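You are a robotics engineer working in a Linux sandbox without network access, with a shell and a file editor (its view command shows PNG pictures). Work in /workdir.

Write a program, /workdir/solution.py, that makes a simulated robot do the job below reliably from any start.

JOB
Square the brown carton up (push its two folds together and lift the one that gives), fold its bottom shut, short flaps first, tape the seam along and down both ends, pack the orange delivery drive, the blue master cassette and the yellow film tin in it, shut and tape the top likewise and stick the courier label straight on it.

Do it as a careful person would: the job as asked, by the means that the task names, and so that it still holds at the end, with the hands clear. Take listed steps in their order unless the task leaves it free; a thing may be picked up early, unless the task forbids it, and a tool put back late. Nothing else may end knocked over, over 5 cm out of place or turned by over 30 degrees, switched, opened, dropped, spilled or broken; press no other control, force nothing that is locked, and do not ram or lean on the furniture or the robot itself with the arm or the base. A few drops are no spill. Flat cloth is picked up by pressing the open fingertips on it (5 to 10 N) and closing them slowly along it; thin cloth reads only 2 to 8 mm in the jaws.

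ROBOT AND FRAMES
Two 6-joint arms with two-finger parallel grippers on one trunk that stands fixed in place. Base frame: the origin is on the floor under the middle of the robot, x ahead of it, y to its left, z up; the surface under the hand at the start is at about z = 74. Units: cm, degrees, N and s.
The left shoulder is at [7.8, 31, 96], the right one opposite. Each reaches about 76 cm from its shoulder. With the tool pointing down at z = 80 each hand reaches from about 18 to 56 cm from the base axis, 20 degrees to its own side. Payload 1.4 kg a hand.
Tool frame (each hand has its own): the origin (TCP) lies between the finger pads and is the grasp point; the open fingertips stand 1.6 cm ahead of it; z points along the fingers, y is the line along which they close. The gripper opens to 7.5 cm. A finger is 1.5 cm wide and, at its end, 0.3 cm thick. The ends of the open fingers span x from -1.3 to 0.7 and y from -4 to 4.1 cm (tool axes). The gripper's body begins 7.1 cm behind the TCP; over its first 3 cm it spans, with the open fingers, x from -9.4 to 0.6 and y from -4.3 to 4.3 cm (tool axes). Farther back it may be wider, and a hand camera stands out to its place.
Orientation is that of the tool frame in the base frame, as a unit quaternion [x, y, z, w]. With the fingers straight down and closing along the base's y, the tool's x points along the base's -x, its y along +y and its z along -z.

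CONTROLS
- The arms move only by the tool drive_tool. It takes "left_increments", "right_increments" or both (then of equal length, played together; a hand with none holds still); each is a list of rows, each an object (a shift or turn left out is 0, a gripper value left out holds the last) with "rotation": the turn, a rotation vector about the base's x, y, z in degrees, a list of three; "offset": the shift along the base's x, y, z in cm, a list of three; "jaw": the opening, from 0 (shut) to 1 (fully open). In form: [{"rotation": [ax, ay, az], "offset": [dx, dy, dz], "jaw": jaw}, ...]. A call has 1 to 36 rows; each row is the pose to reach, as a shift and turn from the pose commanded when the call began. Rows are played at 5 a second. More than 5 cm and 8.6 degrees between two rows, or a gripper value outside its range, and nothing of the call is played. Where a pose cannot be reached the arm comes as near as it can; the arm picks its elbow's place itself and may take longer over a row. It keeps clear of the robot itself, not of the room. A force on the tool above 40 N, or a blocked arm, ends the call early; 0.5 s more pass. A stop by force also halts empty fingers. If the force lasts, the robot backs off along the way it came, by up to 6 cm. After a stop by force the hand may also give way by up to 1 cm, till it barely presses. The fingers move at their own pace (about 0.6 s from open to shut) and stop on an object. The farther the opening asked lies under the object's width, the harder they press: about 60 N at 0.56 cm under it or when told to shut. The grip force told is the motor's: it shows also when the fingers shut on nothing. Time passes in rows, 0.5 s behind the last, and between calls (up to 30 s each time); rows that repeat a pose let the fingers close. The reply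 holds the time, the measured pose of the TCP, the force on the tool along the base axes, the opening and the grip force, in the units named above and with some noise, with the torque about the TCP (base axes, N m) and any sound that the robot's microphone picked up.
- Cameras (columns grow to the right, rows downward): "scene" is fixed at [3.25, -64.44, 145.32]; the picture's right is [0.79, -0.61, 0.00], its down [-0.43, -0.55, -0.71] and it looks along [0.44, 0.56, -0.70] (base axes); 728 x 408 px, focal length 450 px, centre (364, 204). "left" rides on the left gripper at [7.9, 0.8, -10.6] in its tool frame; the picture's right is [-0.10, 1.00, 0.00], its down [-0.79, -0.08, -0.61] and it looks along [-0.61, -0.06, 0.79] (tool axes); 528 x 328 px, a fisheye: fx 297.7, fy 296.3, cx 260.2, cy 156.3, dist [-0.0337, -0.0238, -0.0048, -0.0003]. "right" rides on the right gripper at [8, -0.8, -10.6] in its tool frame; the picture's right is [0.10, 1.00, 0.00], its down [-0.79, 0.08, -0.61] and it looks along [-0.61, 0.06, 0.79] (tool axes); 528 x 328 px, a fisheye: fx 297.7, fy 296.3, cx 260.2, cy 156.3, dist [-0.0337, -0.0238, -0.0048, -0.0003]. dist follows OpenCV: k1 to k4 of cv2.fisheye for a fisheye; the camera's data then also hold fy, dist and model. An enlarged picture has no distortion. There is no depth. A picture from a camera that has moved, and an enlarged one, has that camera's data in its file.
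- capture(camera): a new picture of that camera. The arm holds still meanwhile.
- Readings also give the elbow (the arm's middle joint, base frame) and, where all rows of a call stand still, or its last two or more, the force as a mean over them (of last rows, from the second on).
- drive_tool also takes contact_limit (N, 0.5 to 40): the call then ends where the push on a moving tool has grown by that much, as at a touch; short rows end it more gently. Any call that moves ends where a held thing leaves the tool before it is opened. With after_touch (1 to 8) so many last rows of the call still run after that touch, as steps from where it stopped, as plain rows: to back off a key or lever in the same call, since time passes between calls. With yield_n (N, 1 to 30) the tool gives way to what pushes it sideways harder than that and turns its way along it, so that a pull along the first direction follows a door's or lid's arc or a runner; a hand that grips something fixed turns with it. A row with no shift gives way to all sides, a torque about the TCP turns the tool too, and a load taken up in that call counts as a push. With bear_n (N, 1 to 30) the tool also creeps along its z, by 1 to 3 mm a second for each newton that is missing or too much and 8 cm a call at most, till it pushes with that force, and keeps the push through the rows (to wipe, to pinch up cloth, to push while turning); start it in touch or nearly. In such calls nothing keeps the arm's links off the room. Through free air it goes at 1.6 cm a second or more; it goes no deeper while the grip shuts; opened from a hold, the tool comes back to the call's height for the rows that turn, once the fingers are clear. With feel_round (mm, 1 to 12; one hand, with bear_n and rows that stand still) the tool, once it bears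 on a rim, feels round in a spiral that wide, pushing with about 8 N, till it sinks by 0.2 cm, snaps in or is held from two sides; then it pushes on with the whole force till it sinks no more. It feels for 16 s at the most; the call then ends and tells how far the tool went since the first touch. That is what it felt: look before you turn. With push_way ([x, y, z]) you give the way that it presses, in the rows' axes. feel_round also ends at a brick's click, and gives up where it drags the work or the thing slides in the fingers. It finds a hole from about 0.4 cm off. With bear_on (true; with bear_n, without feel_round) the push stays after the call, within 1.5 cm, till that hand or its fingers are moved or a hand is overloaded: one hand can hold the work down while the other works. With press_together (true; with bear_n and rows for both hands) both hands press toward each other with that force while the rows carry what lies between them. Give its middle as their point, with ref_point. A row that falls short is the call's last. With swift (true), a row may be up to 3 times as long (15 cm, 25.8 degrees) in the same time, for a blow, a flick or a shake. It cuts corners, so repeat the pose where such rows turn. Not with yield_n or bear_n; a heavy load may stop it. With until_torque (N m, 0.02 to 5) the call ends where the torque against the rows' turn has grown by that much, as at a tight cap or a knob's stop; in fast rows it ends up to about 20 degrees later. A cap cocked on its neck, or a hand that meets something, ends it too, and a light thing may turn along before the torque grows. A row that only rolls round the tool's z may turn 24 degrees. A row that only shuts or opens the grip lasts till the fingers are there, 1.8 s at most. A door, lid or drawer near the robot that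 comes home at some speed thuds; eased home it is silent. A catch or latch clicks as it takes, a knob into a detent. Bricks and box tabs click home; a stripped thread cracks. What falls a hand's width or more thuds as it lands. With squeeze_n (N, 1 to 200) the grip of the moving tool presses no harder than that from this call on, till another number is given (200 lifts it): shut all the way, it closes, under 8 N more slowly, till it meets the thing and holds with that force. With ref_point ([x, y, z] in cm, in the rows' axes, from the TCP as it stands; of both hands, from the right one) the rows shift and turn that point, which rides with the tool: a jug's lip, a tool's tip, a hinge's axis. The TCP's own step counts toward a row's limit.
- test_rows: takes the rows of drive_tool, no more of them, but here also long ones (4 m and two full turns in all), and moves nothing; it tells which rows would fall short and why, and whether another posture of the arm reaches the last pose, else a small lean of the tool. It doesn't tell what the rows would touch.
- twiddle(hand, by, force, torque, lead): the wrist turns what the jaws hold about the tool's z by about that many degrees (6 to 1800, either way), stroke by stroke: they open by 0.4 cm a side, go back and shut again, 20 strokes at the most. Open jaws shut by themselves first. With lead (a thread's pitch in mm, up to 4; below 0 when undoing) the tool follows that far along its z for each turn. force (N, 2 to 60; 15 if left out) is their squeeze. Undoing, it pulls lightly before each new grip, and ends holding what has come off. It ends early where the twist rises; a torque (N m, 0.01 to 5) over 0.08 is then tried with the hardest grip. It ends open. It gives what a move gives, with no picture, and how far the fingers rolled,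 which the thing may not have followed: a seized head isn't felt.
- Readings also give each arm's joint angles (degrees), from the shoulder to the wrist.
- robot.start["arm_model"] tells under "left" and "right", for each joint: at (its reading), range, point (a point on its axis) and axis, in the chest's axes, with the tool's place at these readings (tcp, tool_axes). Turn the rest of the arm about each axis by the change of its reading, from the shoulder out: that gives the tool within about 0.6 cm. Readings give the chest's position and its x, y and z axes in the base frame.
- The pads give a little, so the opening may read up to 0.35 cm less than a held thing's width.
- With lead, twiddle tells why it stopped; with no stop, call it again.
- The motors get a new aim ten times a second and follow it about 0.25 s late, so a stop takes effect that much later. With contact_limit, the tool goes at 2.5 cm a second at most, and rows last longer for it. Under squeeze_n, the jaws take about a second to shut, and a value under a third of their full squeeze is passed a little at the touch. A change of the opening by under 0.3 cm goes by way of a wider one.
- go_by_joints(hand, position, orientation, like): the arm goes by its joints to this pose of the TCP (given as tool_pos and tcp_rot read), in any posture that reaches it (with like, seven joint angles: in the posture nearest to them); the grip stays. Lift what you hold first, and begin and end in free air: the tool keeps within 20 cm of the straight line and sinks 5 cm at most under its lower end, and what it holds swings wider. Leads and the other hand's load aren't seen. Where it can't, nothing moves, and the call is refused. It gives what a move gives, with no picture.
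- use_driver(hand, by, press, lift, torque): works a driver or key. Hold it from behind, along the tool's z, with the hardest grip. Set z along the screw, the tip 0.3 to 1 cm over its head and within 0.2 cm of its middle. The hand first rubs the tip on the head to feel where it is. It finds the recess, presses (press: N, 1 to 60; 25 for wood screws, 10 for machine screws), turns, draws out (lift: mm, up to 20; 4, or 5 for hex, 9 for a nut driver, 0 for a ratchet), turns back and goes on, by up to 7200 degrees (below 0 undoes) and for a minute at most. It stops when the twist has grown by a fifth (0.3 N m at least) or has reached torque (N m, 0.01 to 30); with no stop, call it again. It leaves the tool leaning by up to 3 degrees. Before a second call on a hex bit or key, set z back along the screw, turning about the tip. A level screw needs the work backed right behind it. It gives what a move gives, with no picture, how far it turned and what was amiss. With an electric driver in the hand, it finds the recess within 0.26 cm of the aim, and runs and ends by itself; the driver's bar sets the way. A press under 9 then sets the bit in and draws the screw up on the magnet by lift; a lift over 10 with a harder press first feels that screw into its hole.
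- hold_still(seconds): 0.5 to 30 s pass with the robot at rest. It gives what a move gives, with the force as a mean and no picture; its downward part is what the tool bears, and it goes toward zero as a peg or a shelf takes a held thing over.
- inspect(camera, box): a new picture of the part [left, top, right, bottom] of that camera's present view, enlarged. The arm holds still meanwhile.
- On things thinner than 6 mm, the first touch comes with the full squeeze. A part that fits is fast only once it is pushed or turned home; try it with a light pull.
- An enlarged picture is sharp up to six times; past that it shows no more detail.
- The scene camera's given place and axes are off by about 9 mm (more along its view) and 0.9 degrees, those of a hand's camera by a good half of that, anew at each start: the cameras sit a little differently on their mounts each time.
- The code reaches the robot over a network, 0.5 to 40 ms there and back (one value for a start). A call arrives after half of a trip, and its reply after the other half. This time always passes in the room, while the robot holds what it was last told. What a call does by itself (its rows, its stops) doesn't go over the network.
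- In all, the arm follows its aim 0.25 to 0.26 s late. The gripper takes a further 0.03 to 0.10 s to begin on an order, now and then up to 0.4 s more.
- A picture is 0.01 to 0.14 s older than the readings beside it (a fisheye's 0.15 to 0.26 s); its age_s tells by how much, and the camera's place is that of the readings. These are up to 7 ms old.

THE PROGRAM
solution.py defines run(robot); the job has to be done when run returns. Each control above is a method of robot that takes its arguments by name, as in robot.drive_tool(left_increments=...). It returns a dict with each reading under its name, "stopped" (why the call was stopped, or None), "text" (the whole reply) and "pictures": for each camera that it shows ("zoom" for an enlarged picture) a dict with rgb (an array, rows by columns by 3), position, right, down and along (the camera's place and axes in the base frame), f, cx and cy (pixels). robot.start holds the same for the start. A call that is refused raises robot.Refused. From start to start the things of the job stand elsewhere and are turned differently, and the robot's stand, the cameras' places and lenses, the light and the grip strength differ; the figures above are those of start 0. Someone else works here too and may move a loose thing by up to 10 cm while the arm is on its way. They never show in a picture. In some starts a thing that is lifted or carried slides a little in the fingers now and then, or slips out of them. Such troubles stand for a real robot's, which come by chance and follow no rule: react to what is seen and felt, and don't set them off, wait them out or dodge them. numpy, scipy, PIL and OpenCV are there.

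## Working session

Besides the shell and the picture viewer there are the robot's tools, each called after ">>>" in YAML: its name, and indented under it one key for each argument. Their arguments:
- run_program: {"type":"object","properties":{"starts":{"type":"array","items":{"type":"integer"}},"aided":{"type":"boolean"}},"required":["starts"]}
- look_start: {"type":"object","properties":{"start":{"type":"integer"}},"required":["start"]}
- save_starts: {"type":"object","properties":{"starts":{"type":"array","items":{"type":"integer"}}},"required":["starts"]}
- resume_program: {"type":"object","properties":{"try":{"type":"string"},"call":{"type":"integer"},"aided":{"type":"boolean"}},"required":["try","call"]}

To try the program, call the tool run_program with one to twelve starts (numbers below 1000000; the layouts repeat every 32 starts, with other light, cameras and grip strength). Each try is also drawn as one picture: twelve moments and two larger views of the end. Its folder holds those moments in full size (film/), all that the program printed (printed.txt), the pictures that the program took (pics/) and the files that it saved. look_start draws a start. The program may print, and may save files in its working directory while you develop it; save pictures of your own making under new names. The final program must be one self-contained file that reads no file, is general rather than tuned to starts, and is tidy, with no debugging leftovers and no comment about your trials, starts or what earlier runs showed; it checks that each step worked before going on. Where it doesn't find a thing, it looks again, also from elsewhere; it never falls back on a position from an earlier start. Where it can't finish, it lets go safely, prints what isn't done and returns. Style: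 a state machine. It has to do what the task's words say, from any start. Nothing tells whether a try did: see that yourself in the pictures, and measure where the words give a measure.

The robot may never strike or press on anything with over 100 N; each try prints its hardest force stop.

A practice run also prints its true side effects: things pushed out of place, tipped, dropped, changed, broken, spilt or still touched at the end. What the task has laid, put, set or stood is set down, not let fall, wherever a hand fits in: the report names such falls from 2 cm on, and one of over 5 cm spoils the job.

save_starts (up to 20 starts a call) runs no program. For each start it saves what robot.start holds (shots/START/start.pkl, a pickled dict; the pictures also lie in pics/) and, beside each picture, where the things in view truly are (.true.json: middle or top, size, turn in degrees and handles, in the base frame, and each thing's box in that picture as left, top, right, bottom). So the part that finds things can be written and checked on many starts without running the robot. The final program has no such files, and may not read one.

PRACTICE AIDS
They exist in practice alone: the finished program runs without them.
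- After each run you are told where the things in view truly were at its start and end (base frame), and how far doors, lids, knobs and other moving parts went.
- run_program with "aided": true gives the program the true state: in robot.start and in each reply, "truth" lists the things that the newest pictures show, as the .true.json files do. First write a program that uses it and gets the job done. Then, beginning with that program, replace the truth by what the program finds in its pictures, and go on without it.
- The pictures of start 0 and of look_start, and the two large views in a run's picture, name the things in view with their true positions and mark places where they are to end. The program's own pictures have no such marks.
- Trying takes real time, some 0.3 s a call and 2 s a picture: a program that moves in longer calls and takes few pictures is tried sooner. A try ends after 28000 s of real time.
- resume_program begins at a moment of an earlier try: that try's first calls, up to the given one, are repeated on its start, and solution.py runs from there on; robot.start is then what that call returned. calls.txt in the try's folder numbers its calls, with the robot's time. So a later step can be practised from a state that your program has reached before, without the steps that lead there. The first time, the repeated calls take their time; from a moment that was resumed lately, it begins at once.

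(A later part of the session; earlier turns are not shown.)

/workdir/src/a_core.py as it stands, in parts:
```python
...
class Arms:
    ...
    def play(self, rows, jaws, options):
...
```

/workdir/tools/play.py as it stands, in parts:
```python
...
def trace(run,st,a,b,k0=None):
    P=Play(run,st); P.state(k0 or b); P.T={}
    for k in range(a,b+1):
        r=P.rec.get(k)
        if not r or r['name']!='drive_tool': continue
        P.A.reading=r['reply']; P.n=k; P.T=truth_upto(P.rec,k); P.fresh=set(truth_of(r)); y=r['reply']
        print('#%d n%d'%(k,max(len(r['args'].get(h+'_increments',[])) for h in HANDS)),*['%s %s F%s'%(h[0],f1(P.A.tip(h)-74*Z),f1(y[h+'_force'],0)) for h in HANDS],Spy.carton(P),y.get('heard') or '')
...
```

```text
truly, at the start (base frame, cm): orange delivery drive middle [62.5, -17.0, 75.0], turned -87.0 degrees; brown carton inside top [39.4, -9.6, 80.8], turned -125.0 degrees; blue master cassette middle [40.9, 9.3, 74.8], turned -180.0 degrees; yellow film tin middle [52.8, 3.9, 75.0], turned -71.0 degrees; courier label middle [63.8, 6.7, 81.5], turned -104.0 degrees; brown carton back wall middle [35.4, -22.6, 75.0], turned to 178.0 degrees (shut 90.0, open 0.0); brown carton right wall middle [33.3, -25.5, 74.4], turned to 2.0 degrees (shut 90.0, open 0.0); brown carton back top flap middle [42.0, -27.3, 75.0], turned to 0.0 degrees (shut 90.0, open 0.0); brown carton back bottom flap middle [28.7, -18.0, 75.0], turned to 0.0 degrees (shut 90.0, open 0.0); brown carton right top flap middle [39.7, -30.0, 74.4], turned to -0.0 degrees (shut 90.0, open 0.0); brown carton right bottom flap middle [27.0, -21.1, 74.4], turned to -0.0 degrees (shut 90.0, open 0.0); brown carton front top flap middle [49.5, -16.7, 74.2], turned to 0.0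 degrees (shut 90.0, open 0.0); brown carton front bottom flap middle [36.2, -7.3, 74.2], turned to 0.0 degrees (shut 90.0, open 0.0); brown carton left wall middle [44.9, -9.1, 74.8], turned to 2.0 degrees (shut 90.0, open 0.0); brown carton left top flap middle [51.2, -13.6, 74.8], turned to 0.0 degrees (shut 90.0, open 0.0); brown carton left bottom flap middle [38.5, -4.7, 74.8], turned to 0.0 degrees (shut 90.0, open 0.0)
truly, at the end (base frame, cm): brown carton middle [40.8, -9.7, 79.0], turned 154.0 degrees; courier label middle [44.2, -4.0, 84.0], turned -116.0 degrees; yellow t-shirt middle [52.9, 46.1, 76.9], its own corners (two of the hem, then the upper outer ends) [[50.9, 43.8, 74.2], [51.5, 49.4, 74.1], [50.1, 55.3, 74.1], [57.4, 41.6, 74.1]], the middle of its top edge [53.8, 47.8, 79.3], 20% lying open; red tape gun middle [45.8, -54.4, 76.9], turned 11.0 degrees; brown carton front top flap middle [42.3, -6.7, 83.8], turned to 90.3 degrees (shut 90.0, open 0.0); brown carton front bottom flap middle [42.3, -6.7, 74.2], turned to 90.0 degrees (shut 90.0, open 0.0); brown carton left wall middle [52.6, -8.1, 79.0], turned to 87.0 degrees (shut 90.0, open 0.0); brown carton right top flap middle [37.4, -0.4, 83.4], turned to 91.0 degrees (shut 90.0, open 0.0); brown carton back top flap middle [44.7, -0.4, 83.8], turned to 90.3 degrees (shut 90.0, open 0.0); brown carton right wall middle [34.4, 1.0, 79.0], turned to 87.0 degrees (shut 90.0, open 0.0); brown carton back wall middle [46.2, 2.6, 79.0], turned to 93.0 degrees (shut 90.0, open 0.0)
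truly, parts that move: brown carton back wall turns from 90 (shut) to 0 (open) degrees: 178 at the start, 67.8 to 178 on the way, 93 at the end; brown carton right wall turns from 90 (shut) to 0 (open) degrees: 2 at the start, 2 to 112.2 on the way, 87 at the end; brown carton back top flap turns from 90 (shut) to 0 (open) degrees: 0 at the start, -1.4 to 90.4 on the way, 90.3 at the end; brown carton back bottom flap turns from 90 (shut) to 0 (open) degrees: 0 at the start, -7.8 to 90.7 on the way, 90 at the end; brown carton right top flap turns from 90 (shut) to 0 (open) degrees: -0 at the start, -0 to 158.3 on the way, 91 at the end; brown carton right bottom flap turns from 90 (shut) to 0 (open) degrees: -0 at the start, -0 to 158 on the way, 93 at the end; brown carton front top flap turns from 90 (shut) to 0 (open) degrees: 0 at the start, -1.4 to 90.4 on the way, 90.3 at the end; brown carton front bottom flap turns from 90 (shut) to 0 (open) degrees: 0 at the start, -12.3 to 90.7 on the way, 90 at the end

start 19: the program ran to its end; ended at 605 s after 444 calls; force stops 0; side effects: none; picture: runs/079_start19/film.png
truly, at the start (base frame, cm): brown carton middle [39.7, -12.6, 74.2], turned -86.0 degrees; orange delivery drive middle [36.0, 5.2, 75.0], turned -98.0 degrees; brown carton inside top [35.5, -12.9, 80.8], turned -86.0 degrees; blue master cassette middle [50.9, 22.6, 74.8], turned 40.0 degrees; yellow film tin middle [48.9, 3.6, 75.0], turned 77.0 degrees; courier label middle [66.9, 10.0, 81.5], turned -80.0 degrees; brown carton left bottom flap middle [31.8, -9.6, 74.8], turned to 0.0 degrees (shut 90.0, open 0.0); brown carton front bottom flap middle [31.6, -13.1, 74.2], turned to 0.0 degrees (shut 90.0, open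 0.0); brown carton left wall middle [39.5, -9.1, 74.8], turned to 2.0 degrees (shut 90.0, open 0.0); brown carton back bottom flap middle [32.5, -26.1, 75.0], turned to 0.0 degrees (shut 90.0, open 0.0); brown carton back wall middle [40.6, -25.6, 75.0], turned to 178.0 degrees (shut 90.0, open 0.0); brown carton left top flap middle [47.2, -8.6, 74.8], turned to 0.0 degrees (shut 90.0, open 0.0); brown carton front top flap middle [47.8, -12.0, 74.2], turned to 0.0 degrees (shut 90.0, open 0.0); brown carton back top flap middle [48.7, -25.0, 75.0], turned to 0.0 degrees (shut 90.0, open 0.0); yellow t-shirt middle [52.8, 56.3, 77.2], its own corners (two of the hem, then the upper outer ends) [[50.4, 53.6, 74.1], [51.4, 59.4, 74.1], [49.9, 65.4, 74.1], [57.4, 51.6, 74.1]], the middle of its top edge [54.0, 58.0, 79.8], 20% lying open; red tape gun middle [46.5, -43.0, 76.9], turned -7.0 degrees
truly, at the end (base frame, cm): brown carton middle [34.4, -26.1, 87.4], turned -39.0 degrees; orange delivery drive middle [38.2, 44.2, 75.0], turned -109.0 degrees; brown carton inside top [37.1, -22.6, 80.9], turned -39.0 degrees; blue master cassette middle [49.7, 42.0, 74.8], turned 65.0 degrees; yellow film tin middle [51.8, 31.9, 75.0], turned 65.0 degrees; courier label middle [66.9, 10.0, 81.5], turned -80.0 degrees; brown carton front bottom flap middle [38.7, -20.8, 84.9], turned to 52.8 degrees (shut 90.0, open 0.0); brown carton right bottom flap middle [48.5, -27.5, 81.0], turned to 1.5 degrees (shut 90.0, open 0.0); brown carton right wall middle [43.6, -33.5, 80.8], turned to 74.0 degrees (shut 90.0, open 0.0); brown carton back bottom flap middle [42.3, -21.7, 74.7], turned to 0.7 degrees (shut 90.0, open 0.0); brown carton front top flap middle [29.2, -32.4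, 87.2], turned to 1.2 degrees (shut 90.0, open 0.0); brown carton back wall middle [37.1, -28.0, 74.5], turned to 106.0 degrees (shut 90.0, open 0.0); brown carton left wall middle [27.9, -20.6, 81.1], turned to 74.0 degrees (shut 90.0, open 0.0); red tape gun middle [45.3, -46.3, 76.9], turned 31.0 degrees; brown carton left top flap middle [23.0, -26.6, 80.9], turned to 1.3 degrees (shut 90.0, open 0.0); carton leaflet middle [75.6, -21.8, 87.3], turned -92.0 degrees
truly, parts that move: brown carton left bottom flap turns from 90 (shut) to 0 (open) degrees: 0 at the start, -92 to 5.6 on the way, -50.1 at the end; brown carton front bottom flap turns from 90 (shut) to 0 (open) degrees: 0 at the start, -1.5 to 90.4 on the way, 52.8 at the end; brown carton left wall turns from 90 (shut) to 0 (open) degrees: 2 at the start, 2 to 133.7 on the way, 74 at the end; brown carton back bottom flap turns from 90 (shut) to 0 (open) degrees: 0 at the start, -2.1 to 7.4 on the way, 0.7 at the end; brown carton back wall turns from 90 (shut) to 0 (open) degrees: 178 at the start, 46.3 to 178 on the way, 106 at the end; brown carton left top flap turns from 90 (shut) to 0 (open) degrees: 0 at the start, -1.6 to 1.3 on the way, 1.3 at the end; brown carton front top flap turns from 90 (shut) to 0 (open) degrees: 0 at the start, -1.6 to 7.2 on the way, 1.2 at the end; brown carton back top flap turns from 90 (shut) to 0 (open) degrees: 0 at the start, -4.9 to 1.4 on the way, 1.4 at the end

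start 20: the program ran to its end; ended at 825 s after 642 calls; force stops 0; side effects: none; picture: runs/079_start20/film.png
truly, at the start (base frame, cm): brown carton middle [41.3, -2.5, 74.2], turned -104.0 degrees; orange delivery drive middle [34.1, 15.5, 75.0], turned -81.0 degrees; brown carton inside top [37.2, -1.5, 80.8], turned -104.0 degrees; blue master cassette middle [45.4, 19.5, 74.8], turned 59.0 degrees; yellow film tin middle [61.5, 0.3, 75.0], turned 178.0 degrees; courier label middle [61.1, 19.4, 81.5], turned -117.0 degrees; red tape gun middle [49.3, -41.1, 76.9], turned 0.0 degrees; brown carton left bottom flap middle [34.7, 2.8, 74.8], turned to 0.0 degrees (shut 90.0, open 0.0); brown carton front bottom flap middle [33.4, -0.5, 74.2], turned to 0.0 degrees (shut 90.0, open 0.0); brown carton left wall middle [42.2, 0.9, 74.8], turned to 2.0 degrees (shut 90.0, open 0.0); brown carton left top flap middle [49.7, -0.9, 74.8], turned to 0.0 degrees (shut 90.0, open 0.0); brown carton right top flap middle [44.9, -20.3, 74.4], turned to -0.0 degrees (shut 90.0, open 0.0); brown carton right wall middle [37.3, -18.5, 74.4], turned to 2.0 degrees (shut 90.0, open 0.0); brown carton back bottom flap middle [30.3, -13.1, 75.0], turned to 0.0 degrees (shut 90.0, open 0.0); brown carton front top flap middle [49.2, -4.4, 74.2], turned to 0.0 degrees (shut 90.0, open 0.0); brown carton right bottom flap middle [29.8, -16.6, 74.4], turned to -0.0 degrees (shut 90.0, open 0.0)
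truly, at the end (base frame, cm): brown carton middle [43.5, -4.5, 85.4], turned 6.0 degrees; blue master cassette middle [48.6, 42.8, 74.8], turned 91.0 degrees; yellow film tin middle [51.7, 34.3, 75.0], turned -166.0 degrees; courier label middle [61.1, 19.4, 81.5], turned -117.0 degrees; brown carton back bottom flap middle [46.7, 6.7, 93.0], turned to 31.6 degrees (shut 90.0, open 0.0); brown carton front bottom flap middle [43.3, -2.7, 93.0], turned to 34.4 degrees (shut 90.0, open 0.0); brown carton left bottom flap middle [34.1, 1.1, 93.0], turned to -14.3 degrees (shut 90.0, open 0.0); brown carton back wall middle [46.5, 8.5, 85.4], turned to 110.1 degrees (shut 90.0, open 0.0); brown carton left wall middle [34.9, 0.9, 85.4], turned to 69.9 degrees (shut 90.0, open 0.0); brown carton back top flap middle [46.5, 8.4, 77.3], turned to 0.8 degrees (shut 90.0, open 0.0); brown carton right bottom flap middle [55.7, 2.9, 93.1], turned to -9.8 degrees (shut 90.0, open 0.0); brown carton front top flap middle [43.5, -4.5, 77.3], turned to 0.9 degrees (shut 90.0, open 0.0); brown carton left top flap middle [34.9, 0.9, 77.7], turned to 0.0 degrees (shut 90.0, open 0.0); brown carton right top flap middle [55.1, 3.0, 77.7], turned to 0.0 degrees (shut 90.0, open 0.0); red tape gun middle [50.7, -43.5, 76.9], turned 40.0 degrees; label feeder middle [64.1, 17.9, 77.7], turned -117.0 degrees
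truly, parts that move: brown carton left bottom flap turns from 90 (shut) to 0 (open) degrees: 0 at the start, -34.6 to 5.5 on the way, -14.3 at the end; brown carton front bottom flap turns from 90 (shut) to 0 (open) degrees: 0 at the start, -1.3 to 69.7 on the way, 34.4 at the end; brown carton left wall turns from 90 (shut) to 0 (open) degrees: 2 at the start, 2 to 134.9 on the way, 69.9 at the end; brown carton left top flap turns from 90 (shut) to 0 (open) degrees: 0 at the start, 0 to 0 on the way, 0 at the end; brown carton right top flap turns from 90 (shut) to 0 (open) degrees: -0 at the start, -0 to -0 on the way, 0 at the end; brown carton right wall turns from 90 (shut) to 0 (open) degrees: 2 at the start, 2 to 134.9 on the way, 69.8 at the end; brown carton back bottom flap turns from 90 (shut) to 0 (open) degrees: 0 at the start, -2 to 61.4 on the way, 31.6 at the end; brown carton front top flap turns from 90 (shut) to 0 (open) degrees: 0 at the start, -3.9 to 2.2 on the way, 0.9 at the end

start 21: the program ran to its end; ended at 802 s after 566 calls; force stops 0; side effects: none; picture: runs/079_start21/film.png
truly, at the start (base frame, cm): brown carton middle [37.8, -0.9, 74.2], turned -102.0 degrees; orange delivery drive middle [30.0, 23.2, 75.0], turned 100.0 degrees; brown carton inside top [33.7, 0.0, 80.8], turned -102.0 degrees; blue master cassette middle [42.3, 16.6, 74.8], turned -94.0 degrees; yellow film tin middle [56.6, 1.2, 75.0], turned -14.0 degrees; courier label middle [58.8, 19.4, 81.5], turned -95.0 degrees; brown carton back bottom flap middle [27.2, -11.9, 75.0], turned to 0.0 degrees (shut 90.0, open 0.0); brown carton right bottom flap middle [26.8, -15.4, 74.4], turned to -0.0 degrees (shut 90.0, open 0.0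); brown carton front bottom flap middle [29.9, 0.8, 74.2], turned to 0.0 degrees (shut 90.0, open 0.0); brown carton back wall middle [35.1, -13.6, 75.0], turned to 178.0 degrees (shut 90.0, open 0.0); brown carton left bottom flap middle [31.0, 4.1, 74.8], turned to 0.0 degrees (shut 90.0, open 0.0); brown carton right wall middle [34.4, -17.1, 74.4], turned to 2.0 degrees (shut 90.0, open 0.0); brown carton left wall middle [38.6, 2.5, 74.8], turned to 2.0 degrees (shut 90.0, open 0.0); brown carton back top flap middle [43.1, -15.3, 75.0], turned to 0.0 degrees (shut 90.0, open 0.0); brown carton right top flap middle [42.0, -18.6, 74.4], turned to -0.0 degrees (shut 90.0, open 0.0); brown carton front top flap middle [45.8, -2.6, 74.2], turned to 0.0 degrees (shut 90.0, open 0.0)
truly, at the end (base frame, cm): brown carton middle [45.8, 1.9, 79.0], turned -26.0 degrees; courier label middle [43.6, -4.6, 84.0], turned -114.0 degrees; red tape gun middle [42.4, -39.2, 76.9], turned 8.0 degrees; brown carton back wall middle [40.1, -10.2, 79.0], turned to 90.2 degrees (shut 90.0, open 0.0); brown carton back top flap middle [41.5, -7.2, 83.8], turned to 90.2 degrees (shut 90.0, open 0.0); yellow t-shirt middle [47.8, 61.3, 77.2], its own corners (two of the hem, then the upper outer ends) [[45.4, 58.6, 74.1], [46.4, 64.4, 74.1], [44.9, 70.4, 74.1], [52.4, 56.6, 74.1]], the middle of its top edge [49.0, 62.9, 79.8], 20% lying open; brown carton left top flap middle [36.7, -1.2, 83.4], turned to 90.0 degrees (shut 90.0, open 0.0); brown carton back bottom flap middle [41.5, -7.2, 74.2], turned to 90.0 degrees (shut 90.0, open 0.0); brown carton right wall middle [52.1, -8.6, 79.0], turned to 89.8 degrees (shut 90.0, open 0.0); label feeder middle [62.1, 19.2, 77.7],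 turned -95.0 degrees; brown carton front top flap middle [44.4, -1.1, 83.8], turned to 90.3 degrees (shut 90.0, open 0.0); brown carton left wall middle [33.7, 0.2, 79.0], turned to 89.8 degrees (shut 90.0, open 0.0)
truly, parts that move: brown carton back bottom flap turns from 90 (shut) to 0 (open) degrees: 0 at the start, -12.6 to 90.5 on the way, 90 at the end; brown carton right bottom flap turns from 90 (shut) to 0 (open) degrees: -0 at the start, -0 to 158.2 on the way, 89.8 at the end; brown carton front bottom flap turns from 90 (shut) to 0 (open) degrees: 0 at the start, -2.3 to 90.5 on the way, 90 at the end; brown carton back wall turns from 90 (shut) to 0 (open) degrees: 178 at the start, 56.6 to 178 on the way, 90.2 at the end; brown carton left bottom flap turns from 90 (shut) to 0 (open) degrees: 0 at the start, 0 to 159.5 on the way, 90 at the end; brown carton right wall turns from 90 (shut) to 0 (open) degrees: 2 at the start, 2 to 123.4 on the way, 89.8 at the end; brown carton left wall turns from 90 (shut) to 0 (open) degrees: 2 at the start, 2 to 123.4 on the way, 89.8 at the end; brown carton back top flap turns from 90 (shut) to 0 (open) degrees: 0 at the start, -1.5 to 90.5 on the way, 90.2 at the end

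start 39: the program ran to its end; ended at 851 s after 625 calls; force stops 0; side effects: none; picture: runs/079_start39/film.png
truly, at the start (base frame, cm): brown carton middle [38.5, -2.8, 74.2], turned -79.0 degrees; orange delivery drive middle [51.6, 28.0, 75.0], turned -88.0 degrees; brown carton inside top [34.4, -3.6, 80.8], turned -79.0 degrees; blue master cassette middle [37.4, 24.3, 74.8], turned -139.0 degrees; yellow film tin middle [60.0, 6.1, 75.0], turned -176.0 degrees; courier label middle [59.3, 22.2, 81.5], turned -86.0 degrees; brown carton back bottom flap middle [32.9, -17.1, 75.0], turned to 0.0 degrees (shut 90.0, open 0.0); brown carton front bottom flap middle [30.5, -4.3, 74.2], turned to 0.0 degrees (shut 90.0, open 0.0); brown carton back wall middle [40.9, -15.5, 75.0], turned to 178.0 degrees (shut 90.0, open 0.0); brown carton right bottom flap middle [34.0, -20.4, 74.4], turned to -0.0 degrees (shut 90.0, open 0.0); brown carton left bottom flap middle [30.2, -0.8, 74.8], turned to 0.0 degrees (shut 90.0, open 0.0); brown carton right wall middle [41.6, -19.0, 74.4], turned to 2.0 degrees (shut 90.0, open 0.0); brown carton left wall middle [37.8, 0.7, 74.8], turned to 2.0 degrees (shut 90.0, open 0.0); brown carton back top flap middle [48.9, -14.0, 75.0], turned to 0.0 degrees (shut 90.0, open 0.0); brown carton front top flap middle [46.5, -1.2, 74.2], turned to 0.0 degrees (shut 90.0, open 0.0); brown carton right top flap middle [49.2, -17.5, 74.4], turned to -0.0 degrees (shut 90.0, open 0.0)
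truly, at the end (base frame, cm): brown carton middle [41.3, -9.9, 79.0], turned 156.0 degrees; courier label middle [44.6, -3.6, 84.0], turned -113.0 degrees; red tape gun middle [49.6, -36.4, 76.9], turned 4.0 degrees; brown carton front top flap middle [42.6, -6.9, 83.8], turned to 90.3 degrees (shut 90.0, open 0.0); brown carton right top flap middle [37.6, -1.0, 83.4], turned to 89.9 degrees (shut 90.0, open 0.0); label feeder middle [62.6, 22.4, 77.7], turned -86.0 degrees; brown carton front bottom flap middle [42.6, -6.9, 74.2], turned to 90.0 degrees (shut 90.0, open 0.0); brown carton left wall middle [53.2, -7.8, 79.0], turned to 89.1 degrees (shut 90.0, open 0.0); brown carton back top flap middle [45.2, -0.6, 83.8], turned to 90.3 degrees (shut 90.0, open 0.0); brown carton right wall middle [34.6, 0.3, 79.0], turned to 89.1 degrees (shut 90.0, open 0.0); brown carton back wall middle [46.5, 2.4, 79.0], turned to 90.9 degrees (shut 90.0, open 0.0); yellow t-shirt middle [52.8, 66.3, 77.2], its own corners (two of the hem, then the upper outer ends) [[50.4, 63.6, 74.1], [51.4, 69.4, 74.1], [49.9, 75.4, 74.1], [57.4, 61.6, 74.1]], the middle of its top edge [54.0, 68.0, 79.8], 20% lying open; brown carton right bottom flap middle [37.6, -1.0, 74.5], turned to 89.6 degrees (shut 90.0, open 0.0)
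truly, parts that move: brown carton back bottom flap turns from 90 (shut) to 0 (open) degrees: 0 at the start, -11.8 to 90.6 on the way, 90 at the end; brown carton front bottom flap turns from 90 (shut) to 0 (open) degrees: 0 at the start, -10.3 to 90.7 on the way, 90 at the end; brown carton back wall turns from 90 (shut) to 0 (open) degrees: 178 at the start, 67.5 to 178 on the way, 90.9 at the end; brown carton right bottom flap turns from 90 (shut) to 0 (open) degrees: -0 at the start, -0 to 158.8 on the way, 89.6 at the end; brown carton left bottom flap turns from 90 (shut) to 0 (open) degrees: 0 at the start, 0 to 158.6 on the way, 89.8 at the end; brown carton right wall turns from 90 (shut) to 0 (open) degrees: 2 at the start, 2 to 112.5 on the way, 89.1 at the end; brown carton left wall turns from 90 (shut) to 0 (open) degrees: 2 at the start, 2 to 112.5 on the way, 89.1 at the end; brown carton back top flap turns from 90 (shut) to 0 (open) degrees: 0 at the start, -1.3 to 90.4 on the way, 90.3 at the end

start 42: the program ran to its end; ended at 938 s after 689 calls; force stops 0; side effects: cc label is still touched; picture: runs/079_start42/film.png
truly, at the start (base frame, cm): brown carton middle [42.6, -16.1, 74.2], turned -70.0 degrees; orange delivery drive middle [39.6, 14.1, 75.0], turned -82.0 degrees; brown carton inside top [38.6, -17.5, 80.8], turned -70.0 degrees; blue master cassette middle [52.8, 25.6, 74.8], turned -83.0 degrees; yellow film tin middle [35.1, 1.7, 75.0], turned 42.0 degrees; courier label middle [56.1, 7.6, 81.5], turned -92.0 degrees; brown carton left bottom flap middle [34.1, -15.4, 74.8], turned to 0.0 degrees (shut 90.0, open 0.0); brown carton front bottom flap middle [34.9, -18.8, 74.2], turned to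 0.0 degrees (shut 90.0, open 0.0); brown carton left wall middle [41.4, -12.8, 74.8], turned to 2.0 degrees (shut 90.0, open 0.0); brown carton left top flap middle [48.7, -10.2, 74.8], turned to 0.0 degrees (shut 90.0, open 0.0); brown carton back bottom flap middle [39.3, -31.0, 75.0], turned to 0.0 degrees (shut 90.0, open 0.0); brown carton front top flap middle [50.2, -13.3, 74.2], turned to 0.0 degrees (shut 90.0, open 0.0); brown carton back wall middle [46.9, -28.3, 75.0], turned to 178.0 degrees (shut 90.0, open 0.0); label feeder middle [59.4, 7.5, 77.7], turned -92.0 degrees; brown carton right bottom flap middle [40.8, -34.2, 74.4], turned to -0.0 degrees (shut 90.0, open 0.0); brown carton back top flap middle [54.6, -25.6, 75.0], turned to 0.0 degrees (shut 90.0, open 0.0)
truly, at the end (base frame, cm): brown carton middle [44.0, -1.3, 79.0], turned -47.0 degrees; orange delivery drive middle [40.6, -8.9, 75.7], turned 132.0 degrees; blue master cassette middle [40.2, -7.6, 77.4], turned -48.0 degrees; courier label middle [56.1, 7.6, 81.5], turned -92.0 degrees; brown carton back wall middle [34.8, -10.9, 79.0], turned to 93.0 degrees (shut 90.0, open 0.0); brown carton back top flap middle [36.4, -9.4, 86.2], turned to 43.0 degrees (shut 90.0, open 0.0); brown carton front top flap middle [42.2, -3.0, 85.9], turned to 51.2 degrees (shut 90.0, open 0.0); brown carton back bottom flap middle [37.2, -8.6, 74.2], turned to 90.1 degrees (shut 90.0, open 0.0); brown carton left top flap middle [34.8, -1.0, 83.5], turned to 89.1 degrees (shut 90.0, open 0.0); brown carton right top flap middle [44.0, -11.2, 83.4], turned to 89.6 degrees (shut 90.0, open 0.0); brown carton right bottom flap middle [44.0, -11.2, 74.5], turned to 89.7 degrees (shut 90.0, open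 0.0); brown carton left wall middle [32.4, 1.3, 79.0], turned to 87.0 degrees (shut 90.0, open 0.0); label feeder middle [59.4, 7.5, 77.7], turned -92.0 degrees; brown carton right wall middle [46.4, -13.5, 79.0], turned to 87.0 degrees (shut 90.0, open 0.0); carton leaflet middle [75.1, -25.3, 87.3], turned -94.0 degrees; red tape gun middle [48.7, -49.1, 76.9], turned 33.0 degrees
truly, parts that move: brown carton left bottom flap turns from 90 (shut) to 0 (open) degrees: 0 at the start, 0 to 159.4 on the way, 89.8 at the end; brown carton front bottom flap turns from 90 (shut) to 0 (open) degrees: 0 at the start, -1.6 to 90.5 on the way, 90.1 at the end; brown carton left wall turns from 90 (shut) to 0 (open) degrees: 2 at the start, 2 to 112.2 on the way, 87 at the end; brown carton left top flap turns from 90 (shut) to 0 (open) degrees: 0 at the start, 0 to 158.6 on the way, 89.1 at the end; brown carton back bottom flap turns from 90 (shut) to 0 (open) degrees: 0 at the start, -2.4 to 90.6 on the way, 90.1 at the end; brown carton front top flap turns from 90 (shut) to 0 (open) degrees: 0 at the start, -2.5 to 90.4 on the way, 51.2 at the end; brown carton back wall turns from 90 (shut) to 0 (open) degrees: 178 at the start, 67.8 to 178 on the way, 93 at the end; brown carton right bottom flap turns from 90 (shut) to 0 (open) degrees: -0 at the start, -0 to 157.9 on the way, 89.7 at the end
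```

```bash
cd /workdir; grep '^!' runs/079_*/log.txt | sed 's/runs.079_start//; s/.log.txt:!!//' | cut -c1-100; grep -E '== (square_up|widen|stand_up)' runs/079_*/log.txt | sed 's/runs.079_start//; s/.log.txt:/ /; s/ [LR]\[.*| //' | cut -c1-110
```

```text
12 #210 tape: stopped in row 1 (right hand): the held thing left the tool; the commanded pose is now
12 #306 tape: the tape did not take on the near end
12 #458 pack: stopped in row 1 (right hand): the force on the tool passed its limit at 40 N (the rea
12 #536 look_inside: the carton was not found
12 #591 recover: the carton was not found
12 #646 recover: the carton was not found
12 #701 recover: the carton was not found
12 #701 Not done: look_inside and the steps after it.
13 #210 tape: stopped in row 1 (right hand): the held thing left the tool; the commanded pose is now
13 #308 tape: the tape did not take on the near end
13 #600 pack: the carton did not slide to its place
13 #710 pack: the carton did not slide to its place
13 #820 pack: the carton did not slide to its place
13 #929 pack: the carton did not slide to its place
13 #930 Not done: pack and the steps after it.
14 #144 square_up: the carton did not open
14 #185 square_up: stopped in row 4 (right hand): the force on the tool passed its limit at 40 N (th
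14 #257 widen: the carton did not open
14 #322 widen: the carton did not open
14 #394 widen: the carton did not open
14 #466 widen: the carton did not open
14 #467 Not done: widen and the steps after it.
16 #73 survey: the label feeder was not found
16 #273 square_up: stopped in row 4 (right hand): the force on the tool passed its limit at 40 N (th
16 #529 turn_over: the carton did not swing round
16 #581 recover: the carton was not found
16 #635 recover: the carton was not found
16 #688 recover: the carton was not found
16 #688 Not done: turn_over and the steps after it.
19 #237 tape: the tape gun's roller does not show over the seam
19 #330 tape: the tape gun's roller does not show over the seam
19 #387 recover: the carton was not found
19 #441 recover: the carton was not found
19 #444 recover: stopped in row 4 (left hand): the arm was blocked; the commanded pose is now the me
19 #444 Not done: tape and the steps after it.
20 #169 short_flaps: a flap did not fold
20 #230 long_flaps: the long flaps did not go down
20 #342 spread_flaps: the carton did not slide to its place
20 #444 spread_flaps: the carton did not slide to its place
20 #546 spread_flaps: the carton did not slide to its place
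20 #641 spread_flaps: the carton did not slide to its place
20 #642 Not done: spread_flaps and the steps after it.
39 #380 pack: stopped in row 3 (left hand): the held thing left the tool; the commanded pose is now 
39 #381 recover: stopped in row 1 (left hand): the held thing left the tool; the commanded pose is n
42 #256 tape: the tape did not take on the flaps
42 #294 tape: stopped in row 1 (right hand): the held thing left the tool; the commanded pose is now
42 #608 tape: the tape did not take on the far end
42 #638 long_flaps: a pose was out of reach
42 #663 long_flaps: a pose was out of reach
42 #688 long_flaps: a pose was out of reach
42 #689 Not done: long_flaps and the steps after it.
12 #148 t177 == square_up box 43.9,-9.4,79.5 y-1 r-0 p90 th52
12 #161 t205 == stand_up box 41.2,-3.3,85.4 y-15 r-0 p180 th88 bot 1/4/-1/-1
13 #149 t174 == square_up box 44.4,-5.2,79.4 y-1 r-0 p90 th51
13 #162 t202 == stand_up box 42.4,1.7,85.4 y5 r-0 p-180 th79 bot 15/22/-1/-1 top 0/0/1/0
14 #239 t292 == square_up  box 44.6,-10.2,76.7 y-0 r0 p90 th21
14 #304 t380 == square_up box 44.4,-10.1,76.2 y-1 r-0 p90 th17
14 #376 t473 == square_up box 44.4,-10.5,76.4 y-1 r0 p90 th18
14 #448 t567 == square_up box 44.2,-10.3,76.1 y0 r0 p90 th16
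15 #148 t176 == square_up box 44.0,-5.1,79.6 y-0 r-0 p90 th53
15 #162 t206 == stand_up box 42.3,0.6,85.4 y4 r0 p180 th83 bot 34/38/-1/-1 top 0/0/1/0
16 #327 t373 == square_up box 43.5,-9.5,79.4 y-1 r-0 p90 th51 top 1/0/0/0
16 #340 t402 == stand_up box 40.4,-3.2,85.4 y7 r-0 p-180 th81 bot 8/21/-10/-1 top -1/0/1/0
17 #137 t163 == square_up box 42.3,-10.4,79.4 y-3 r-0 p90 th51
17 #150 t191 == stand_up box 40.3,-4.6,85.4 y5 r-0 p-180 th79 bot 13/23/-1/-1 top 0/0/1/0
18 #163 t203 == square_up box 44.5,-8.4,79.5 y-5 r-0 p90 th52
18 #176 t230 == stand_up box 42.5,-2.5,85.4 y4 r-0 p-180 th80 bot 18/25/-1/-1 top 0/0/1/0
19 #166 t201 == square_up box 44.2,-9.5,79.7 y-1 r0 p90 th54
19 #179 t229 == stand_up box 41.6,-3.0,85.4 y-16 r-0 p-180 th88 bot 1/4/-1/-1
20 #150 t182 == square_up box 44.2,-8.2,79.6 y-4 r-0 p90 th53
20 #164 t211 == stand_up box 41.5,-3.1,85.4 y-16 r0 p-180 th89 bot 1/3/-1/-1 top 0/0/0/1?
21 #137 t171 == square_up box 43.9,-5.1,79.4 y-4 r0 p90 th50
21 #150 t198 == stand_up box 40.5,1.2,85.4 y-2 r0 p180 th80 bot 9/8/-1/-1 top -1/0/1/0
39 #137 t167 == square_up box 44.9,-6.4,79.7 y-1 r-0 p90 th55
39 #150 t194 == stand_up box 42.9,-1.1,85.4 y9 r0 p-180 th74 bot 15/13/-1/-1 top -1/0/1/2?
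42 #171 t200 == square_up box 39.8,-14.0,79.4 y-0 r-0 p90 th50
42 #185 t231 == stand_up box 38.6,-8.4,85.4 y4 r0 p180 th84 bot 36/43/-1/-1 top 0/0/1/0
```

```bash
cd /workdir && cat > /tmp/tr.py <<'E'
import sys
exec(open('/workdir/tools/play.py').read())
run=int(sys.argv[1])
for a in sys.argv[2:]:
    st,k0,k1=map(int,a.split(':')); print('--',st); trace(run,st,k0,k1)
E
cp /tmp/tr.py tools/tr.py; python3 tools/tr.py 79 19:155:173 15:138:156 21:140:144 14:125:138 14:222:233 | sed 's/ top.*//' | cut -c1-150; sed -n 30,74p tools/replica.py | cut -c1-260
```

```text
-- 19
#155 n4 l 43.4,5.0,0.2 F-2,11,5 r 45.1,-27.4,7.1 F-1,-9,2 box 44.8,-11.5,77.8 y0 r-11 p90 th4 
#156 n4 l 43.4,4.9,0.2 F3,12,3 r 44.9,-25.8,7.6 F0,-11,2 box 44.7,-10.8,78.1 y-0 r0 p90 th35 
#157 n4 l 43.4,4.8,0.2 F0,16,7 r 44.9,-24.1,9.4 F1,-12,8 box 44.7,-9.9,79.1 y-0 r0 p90 th47 
#158 n17 l 43.5,5.1,0.1 F-2,4,6 r 44.3,-10.6,12.8 F-4,-1,1 box 44.4,-3.1,80.8 y-2 r0 p90 th112 
#159 n16 l 43.4,5.2,2.5 F1,0,-2 r 45.5,-27.7,11.5 F-2,1,1 box 44.2,-9.4,79.7 y-1 r0 p90 th54 
#160 n10 l 32.9,3.5,22.5 F1,-2,1 r 45.5,-27.7,11.5 F-1,0,0 box 44.2,-9.4,79.7 y-1 r0 p90 th54 
#161 n6 l 32.9,3.5,22.5 F1,1,0 r 28.8,-17.3,19.7 F3,0,3 box 44.2,-9.4,79.7 y-1 r0 p90 th54 
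#167 n9 l 36.5,4.9,6.5 F-1,0,2 r 28.7,-17.4,19.6 F1,-0,-0 box 44.2,-9.5,79.7 y-1 r0 p90 th54 
#168 n6 l 36.5,5.0,6.5 F0,0,0 r 36.8,-27.2,8.3 F0,-1,1 box 44.1,-9.5,79.6 y-1 r0 p90 th54 
#169 n28 l 36.6,5.4,5.4 F-3,2,1 r 36.6,-14.3,10.4 F-2,-0,1 box 44.4,-5.6,80.9 y-3 r-0 p90 th97 bot 5/5/0/0 
#170 n19 l 38.2,7.3,22.1 F-1,2,-1 r 43.4,-12.6,23.0 F-1,-3,0 box 39.4,-3.1,88.8 y-3 r2 p-178 th96 bot 5/7/0/0 
#171 n14 l 41.1,4.9,14.7 F-4,3,1 r 46.8,-10.1,16.3 F-2,-3,4 box 42.4,-3.8,85.4 y-19 r0 p-180 th134 bot 5/4/-1/-2 
#172 n9 l 41.7,12.3,20.4 F1,-1,-2 r 47.1,-17.6,20.8 F4,-1,0 box 41.6,-3.0,85.4 y-16 r-0 p180 th88 bot 1/4/-1/-1 
#173 n6 l 30.4,8.9,24.4 F2,-2,0 r 47.1,-17.7,20.8 F1,-0,1 box 41.6,-3.0,85.4 y-16 r-0 p180 th88 bot 1/4/-1/-1 
-- 15
#138 n4 l 44.2,8.0,-0.1 F-0,10,5 r 42.6,-22.4,7.4 F-0,-10,1 box 44.6,-7.0,78.0 y0 r-11 p90 th4 
#139 n4 l 44.2,7.9,-0.1 F0,11,3 r 42.3,-20.7,8.0 F1,-9,4 box 44.4,-6.2,78.4 y-0 r0 p90 th38 
#140 n17 l 44.3,8.1,-0.1 F0,3,3 r 42.0,-6.2,12.9 F-0,-2,0 box 44.3,1.1,80.8 y-2 r0 p91 th111 
#141 n16 l 44.1,8.0,2.6 F3,0,-2 r 42.8,-23.4,11.3 F-1,-1,-1 box 44.0,-5.1,79.6 y-0 r-0 p90 th53 
#142 n9 l 32.3,6.0,22.2 F1,-2,1 r 42.8,-23.4,11.3 F-0,0,-1 box 44.0,-5.2,79.6 y-0 r-0 p90 th53 
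#143 n7 l 32.2,6.0,22.2 F0,-0,-1 r 32.4,-16.5,23.1 F-2,-2,-1 box 44.0,-5.1,79.6 y-0 r-0 p90 th53 
#149 n6 l 32.2,6.0,22.2 F-0,1,-1 r 32.6,-35.3,21.6 F5,-0,2 box 44.0,-5.2,79.6 y-0 r-0 p90 th53 
#150 n9 l 37.0,8.1,6.8 F-2,0,1 r 32.6,-35.2,21.6 F1,-0,0 box 44.0,-5.2,79.6 y-0 r-0 p90 th53 
#151 n5 l 37.0,8.2,6.8 F1,0,0 r 34.2,-23.0,8.6 F2,-0,1 box 44.0,-5.1,79.6 y-0 r-0 p90 th53 
#152 n28 l 37.2,8.5,5.5 F-0,2,-1 r 34.2,-9.8,10.8 F0,-3,2 box 44.2,-1.1,81.0 y-2 r-1 p90 th93 bot 4/4/0/0 
#153 n19 l 38.3,10.1,22.4 F-1,2,-1 r 41.2,-8.1,23.3 F-1,-3,-1 box 40.4,1.1,88.7 y2 r1 p169 th89 bot 5/6/0/0 
#154 n14 l 42.6,6.7,16.8 F-3,2,7 r 44.8,-5.0,17.4 F1,-1,6 box 42.9,0.5,85.4 y1 r-0 p180 th93 bot 72/70/-1/-1
#155 n9 l 41.9,15.1,20.6 F3,-1,0 r 44.7,-13.1,21.0 F4,1,1 box 42.3,0.6,85.4 y4 r0 p180 th83 bot 34/38/-1/-1 
#156 n6 l 30.0,11.1,24.2 F1,-0,1 r 44.7,-13.2,21.0 F1,0,-0 box 42.3,0.6,85.4 y4 r0 p180 th83 bot 34/38/-1/-1 
-- 21
#140 n29 l 37.7,10.2,5.6 F1,1,-2 r 34.1,-8.8,10.6 F0,-2,1 box 44.4,-0.4,80.8 y-5 r-0 p90 th98 bot 4/4/0/0 
#141 n18 l 38.3,10.7,22.5 F-0,2,-1 r 40.8,-8.4,23.1 F-1,-2,-1 box 38.4,1.1,88.7 y-1 r3 p-176 th94 bot 5/7/0/0 
#142 n14 l 43.4,8.4,17.9 F-1,7,12 r 46.2,-7.2,16.4 F2,-6,7 box 43.0,-0.3,85.4 y-5 r-0 p180 th123 bot 24/8/-2/-12
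#143 n9 l 41.7,15.7,20.7 F2,-1,0 r 44.6,-13.4,21.0 F-4,0,-2 box 40.5,1.2,85.4 y-2 r0 p180 th80 bot 9/8/-1/-1
#144 n6 l 29.8,11.5,24.7 F-0,2,-0 r 44.6,-13.4,21.0 F0,-0,-0 box 40.5,1.2,85.4 y-2 r0 p180 th80 bot 9/8/-1/-1
-- 14
#125 n8 l 44.3,4.6,0.3 F0,6,5 r 45.3,-28.0,0.4 F1,-8,4 box 45.2,-11.6,74.6 y-0 r0 p90 th2 
#126 n13 l 44.3,4.6,0.2 F-1,7,4 r 45.1,-27.8,0.8 F1,-8,-1 box 45.1,-11.6,74.7 y-1 r-0 p90 th2 
#127 n10 l 43.4,3.3,0.2 F-0,1,2 r 44.1,-24.2,6.9 F1,-1,-2 box 44.8,-13.1,74.6 y1 r0 p90 th2 
#128 n4 l 43.3,2.5,0.6 F-0,-0,1 r 43.8,-22.8,7.6 F0,0,-0 box 44.8,-13.7,74.6 y1 r0 p90 th2 
#129 n17 l 43.4,3.2,0.3 F1,-1,2 r 44.7,-9.8,12.2 F0,-1,-0 box 44.8,-13.7,74.6 y1 r0 p90 th2 
#130 n16 l 44.2,4.5,3.1 F4,-2,-2 r 45.2,-27.6,10.9 F-2,-0,-1 box 44.8,-13.7,74.6 y1 r0 p90 th2 
#131 n10 l 32.9,3.5,22.8 F-1,1,-1 r 45.2,-27.5,10.9 F-0,1,-1 box 44.8,-13.7,74.6 y1 r0 p90 th2 
#132 n6 l 32.9,3.4,22.8 F-0,1,-0 r 29.3,-16.7,19.5 F3,1,1 box 44.8,-13.7,74.6 y1 r0 p90 th2 
#138 n5 l 39.4,11.4,19.5 F-0,-1,1 r 29.2,-16.8,19.4 F1,-0,0 box 44.8,-13.7,74.6 y1 r0 p90 th2 
-- 14
#223 n6 l 44.1,7.1,4.3 F1,-0,1 r 29.3,-16.3,19.4 F-0,-0,0 box 44.4,-10.1,75.0 y-1 r0 p90 th5 
#224 n6 l 44.1,7.1,4.3 F-0,0,0 r 44.4,-27.7,4.6 F-5,1,2 box 44.4,-10.1,75.0 y-1 r0 p90 th5 
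#225 n4 l 43.8,7.3,-0.1 F-1,1,4 r 44.1,-27.7,0.3 F-0,-0,5 box 44.4,-10.1,75.0 y-1 r0 p90 th5 
#226 n8 l 43.8,5.2,-0.0 F-2,8,4 r 44.2,-27.5,0.4 F-3,-6,3 box 44.4,-11.1,75.0 y-1 r0 p90 th6 
#227 n8 l 43.6,5.3,0.2 F-0,8,3 r 44.2,-27.0,0.5 F0,-11,5 box 44.5,-10.8,75.0 y-1 r0 p90 th6 
#228 n14 l 43.6,5.3,0.2 F0,10,5 r 44.2,-26.9,1.1 F-1,-10,1 box 44.5,-10.8,75.3 y-1 r0 p90 th9 
#229 n10 l 43.6,5.3,0.2 F1,8,5 r 43.7,-24.8,6.9 F-1,-7,0 box 44.3,-9.6,78.2 y-2 r0 p90 th36 
#230 n4 l 43.6,4.7,0.3 F1,8,3 r 43.3,-22.3,8.0 F-0,-3,2 box 44.1,-8.8,79.6 y-2 r0 p90 th52 
#231 n17 l 43.6,4.9,0.2 F1,2,2 r 43.6,-8.6,12.4 F-0,-0,-0 box 44.4,-3.1,88.2 y0 r-47 p86 th33 
#232 n16 l 43.3,4.9,2.8 F-0,-0,-2 r 43.8,-25.9,11.2 F-0,1,-0 box 44.6,-10.2,76.7 y-0 r0 p90 th21 
#233 n9 l 32.2,3.2,22.7 F-0,1,-1 r 43.8,-25.9,11.2 F0,-1,-0 box 44.6,-10.2,76.7 y-0 r0 p90 th21 
            body+='<body name="%s_tool" gravcomp="1" pos="%s" quat="%s"><inertial pos="-.04 0 -.1" mass=".4" diaginertia=".001 .001 .001"/>'%(h,S(W.p/100),Q(W.R))+box((-4.4,0,-8.4),(5,4.3,1.3),n('body'))+cyl((-4.4,0,-9),(-4.4,0,-20),2.9,n('motor'))+cyl((-2,0,-
            for sg,nm in((1,'p'),(-1,'n')):
                body+='<body gravcomp="1"><inertial pos="0 0 -.04" mass=".08" diaginertia="1e-4 1e-4 1e-4"/><joint name="%sf%s" type="slide" axis="0 %d 0" range="0 .0375" armature="2" damping="150"/>'%(h,nm,sg)+''.join('<geom type="mesh" mesh="f%s%d" %s priori
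                act+='<position name="%sf%s" joint="%sf%s" kp="20000" forcerange="-60 60"/>'%(h,nm,h,nm)
            eq+='<joint joint1="%sfp" joint2="%sfn"/>'%(h,h)
            body+='</body>'*7
        c=lay['carton']; Rz=turn(Z,c[2]+90); R=Rz@np.array([Y,Z,X]).T
        den='density="%g" rgba=".8 .55 .3 1" friction="%g"'%(P['mass']/(2*33*22.5*.35e-6),P['mut']); s.cre=[]
        def hinge(n,ax,l,rg=''):
            Mf=(0.0205*9/16 if 'flap' in n else 0.0028)*l*P['crease']; s.cre.append((n,Mf)); return '<joint name="%s" axis="%s" stiffness="%g" damping="0.04" armature="2e-4" %s/>'%(n,ax,Mf/math.radians(9),rg or 'range="-2.74 %g"'%(1.58 if l==20 else 2.74))
        def wall(n,l):   # wall along local -x from its hinge, outside is -y
            hz=4.8 if l==20 else 4.45; t=box((-l/2,-.175,0),(l/2,.175,hz),den+' name="%s wall"'%n)
            for e,sg in(('top',1),('bottom',-1)):
                f='%s %s flap'%(n,e); t+='<body name="%s" pos="%s">'%(f,S(vec(-l/2,-.175,sg*hz)/100))+hinge(f,'%d 0 0'%-sg,l)+box((0,0,sg*3.32),(l/2-P.get('slot',.3),.175,3.32),den.replace('.55 .3','.62 .35' if sg>0 else '.45 .3')+' name="%s"'%f)+'</body>'
            return t
        body+='<body name="carton" pos="%s" quat="%s"><freejoint name="carton"/>'%(S(vec(c[0],c[1],74.36)/100+R@X*.1),Q(R))+wall('front',20)
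        body+='<body>'+hinge('left wall','0 0 -1',18,'range=".035 3.1"')+'<body pos="-.13 0 0" euler="0 0 3.14159265">'+wall('left',13)+'</body><body pos="-.13 0 0">'+hinge('back wall','0 0 1',9)+'<body pos="-.2 0 0" euler="0 0 3.14159265">'+wall('back',20)+'<
        body+='<body pos="-.2 0 0">'+hinge('right wall','0 0 -1',9)+wall('right',13)+'</body></body>'
        eq+='<joint joint1="left wall" joint2="right wall" solimp=".999 .9999 .001"/><joint joint1="left wall" joint2="back wall" solimp=".999 .9999 .001"/>'
        s.items=[n for n in T if n.split()[0] in('orange','blue') or 'tin' in n.split()]
        for n in s.items:
            t=T[n]; hh=np.array(t['size'])/2; e='name="%s" mass=".08" rgba=".2 .4 1 1" friction=".3"'%n
            body+='<body name="%s" pos="%s" quat="%s"><freejoint/>'%(n,S(np.array(t['centre'])/100),Q(turn(Z,t['yaw'])))+(cyl((0,0,-hh[2]),(0,0,hh[2]),hh[0],e) if 'tin' in n else box((0,0,0),hh,e))+'</body>'
        g=lay['gun']; e=lambda n,m:'name="gun_%s" mass="%g" rgba="1 .2 .2 1" friction=".5"'%(n,m)
        body+='<body name="red tape gun" pos="%s" quat="%s"><freejoint/>'%(S(vec(g[0],g[1],76.9)/100),Q(turn(Z,g[2])))+box((-9.35,-1.7,0),(6,1,1.6),e('handle',.08))+cyl((3.4,.85,-2.4),(3.4,.85,2.5),5.4,e('roll',.2))+cyl((14.1,-5,-2.5),(14.1,-5,2.5),1.25,e('rol
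        f=lay['feeder'];l=lay['leaflet'];tx,ty=lay['table']
        world=box((tx+45,ty+80,72),(45,80,2),'name="table" rgba=".7 .7 .7 1" friction="%g"'%P['mut'])+box((1,0,82),(13,40,2.5),'name="stand" contype="0" conaffinity="7" rgba=".2 .2 .2 1"')
        world+=box((f[0],f[1],77.7),(6,5.9,3.75),'name="feeder" rgba=".2 .2 .2 1" euler="0 0 %g"'%math.radians(f[2]))
        L=Pose((l[0],l[1],87.2),turn(Z,l[2]+90)); world+=box(L@vec(0,0,0),(.2,21,16.2),'name="leaflet" rgba="1 1 .9 1" quat="%s"'%Q(L.R@turn(Y,35)))
        xml='<mujoco><compiler angle="radian"/><option timestep="0.002" integrator="implicitfast" cone="elliptic" impratio="10"><flag multiccd="enable"/></option><default><geom solref=".004 1" solimp=".98 .999 .0005"/><equality solref=".004 1"/></default><asse
        s.m=m=mujoco.MjModel.from_xml_string(xml); s.d=mujoco.MjData(m)
        s.ci=np.array([m.joint(n).qposadr[0] for n,_ in s.cre])
        s.isflap=np.array(['flap' in n for n,_ in s.cre]); s.rest=np.zeros(len(s.cre))
        for w in('left','back','right'): s.d.joint(w+' wall').qpos=0.035; m.qpos_spring[m.joint(w+' wall').qposadr[0]]=0.035
        s.qi={h:[m.joint(h+str(k)).qposadr[0] for k in range(6)] for h in HANDS}; s.ai={h:[m.actuator(h+str(k)).id for k in range(6)] for h in HANDS}
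        s.cmd={h:s.M[h].tool for h in HANDS}; s.q={h:s.M[h].at.copy() for h in HANDS}; s.jaw={h:1. for h in HANDS}; s.jc=dict(s.jaw)
        for h in HANDS:
            for n in'pn': s.d.joint(h+'f'+n).qpos=.0375
        s.hits={}; s.frames=[]; s.n=0; s.names=[m.geom(i).name for i in range(m.ngeom)]
        s._run(0.1,s.q); s.start=dict(s._reply(),arm_model=d['arm_model'],pictures=d['pictures'])
    def put(s,B,th,flaps={}):
        d=vec(-math.cos(math.radians(th)),math.sin(math.radians(th)),0); s.d.joint('carton').qpos[:]=np.r_[B@(10*X-6.5*d)/100,Rotation.from_matrix(B.R).as_quat(scalar_first=True)]
        for n,a in [(w+' wall',th) for w in('left','back','right')]+list(flaps.items()):
            s.d.joint(n).qpos=math.radians(a); s.m.qpos_spring[s.m.joint(n).qposadr[0]]=math.radians(a); s.rest[[c[0] for c in s.cre].index(n)]=math.radians(a)
        s._run(0.3,{}); s.hits={}
```

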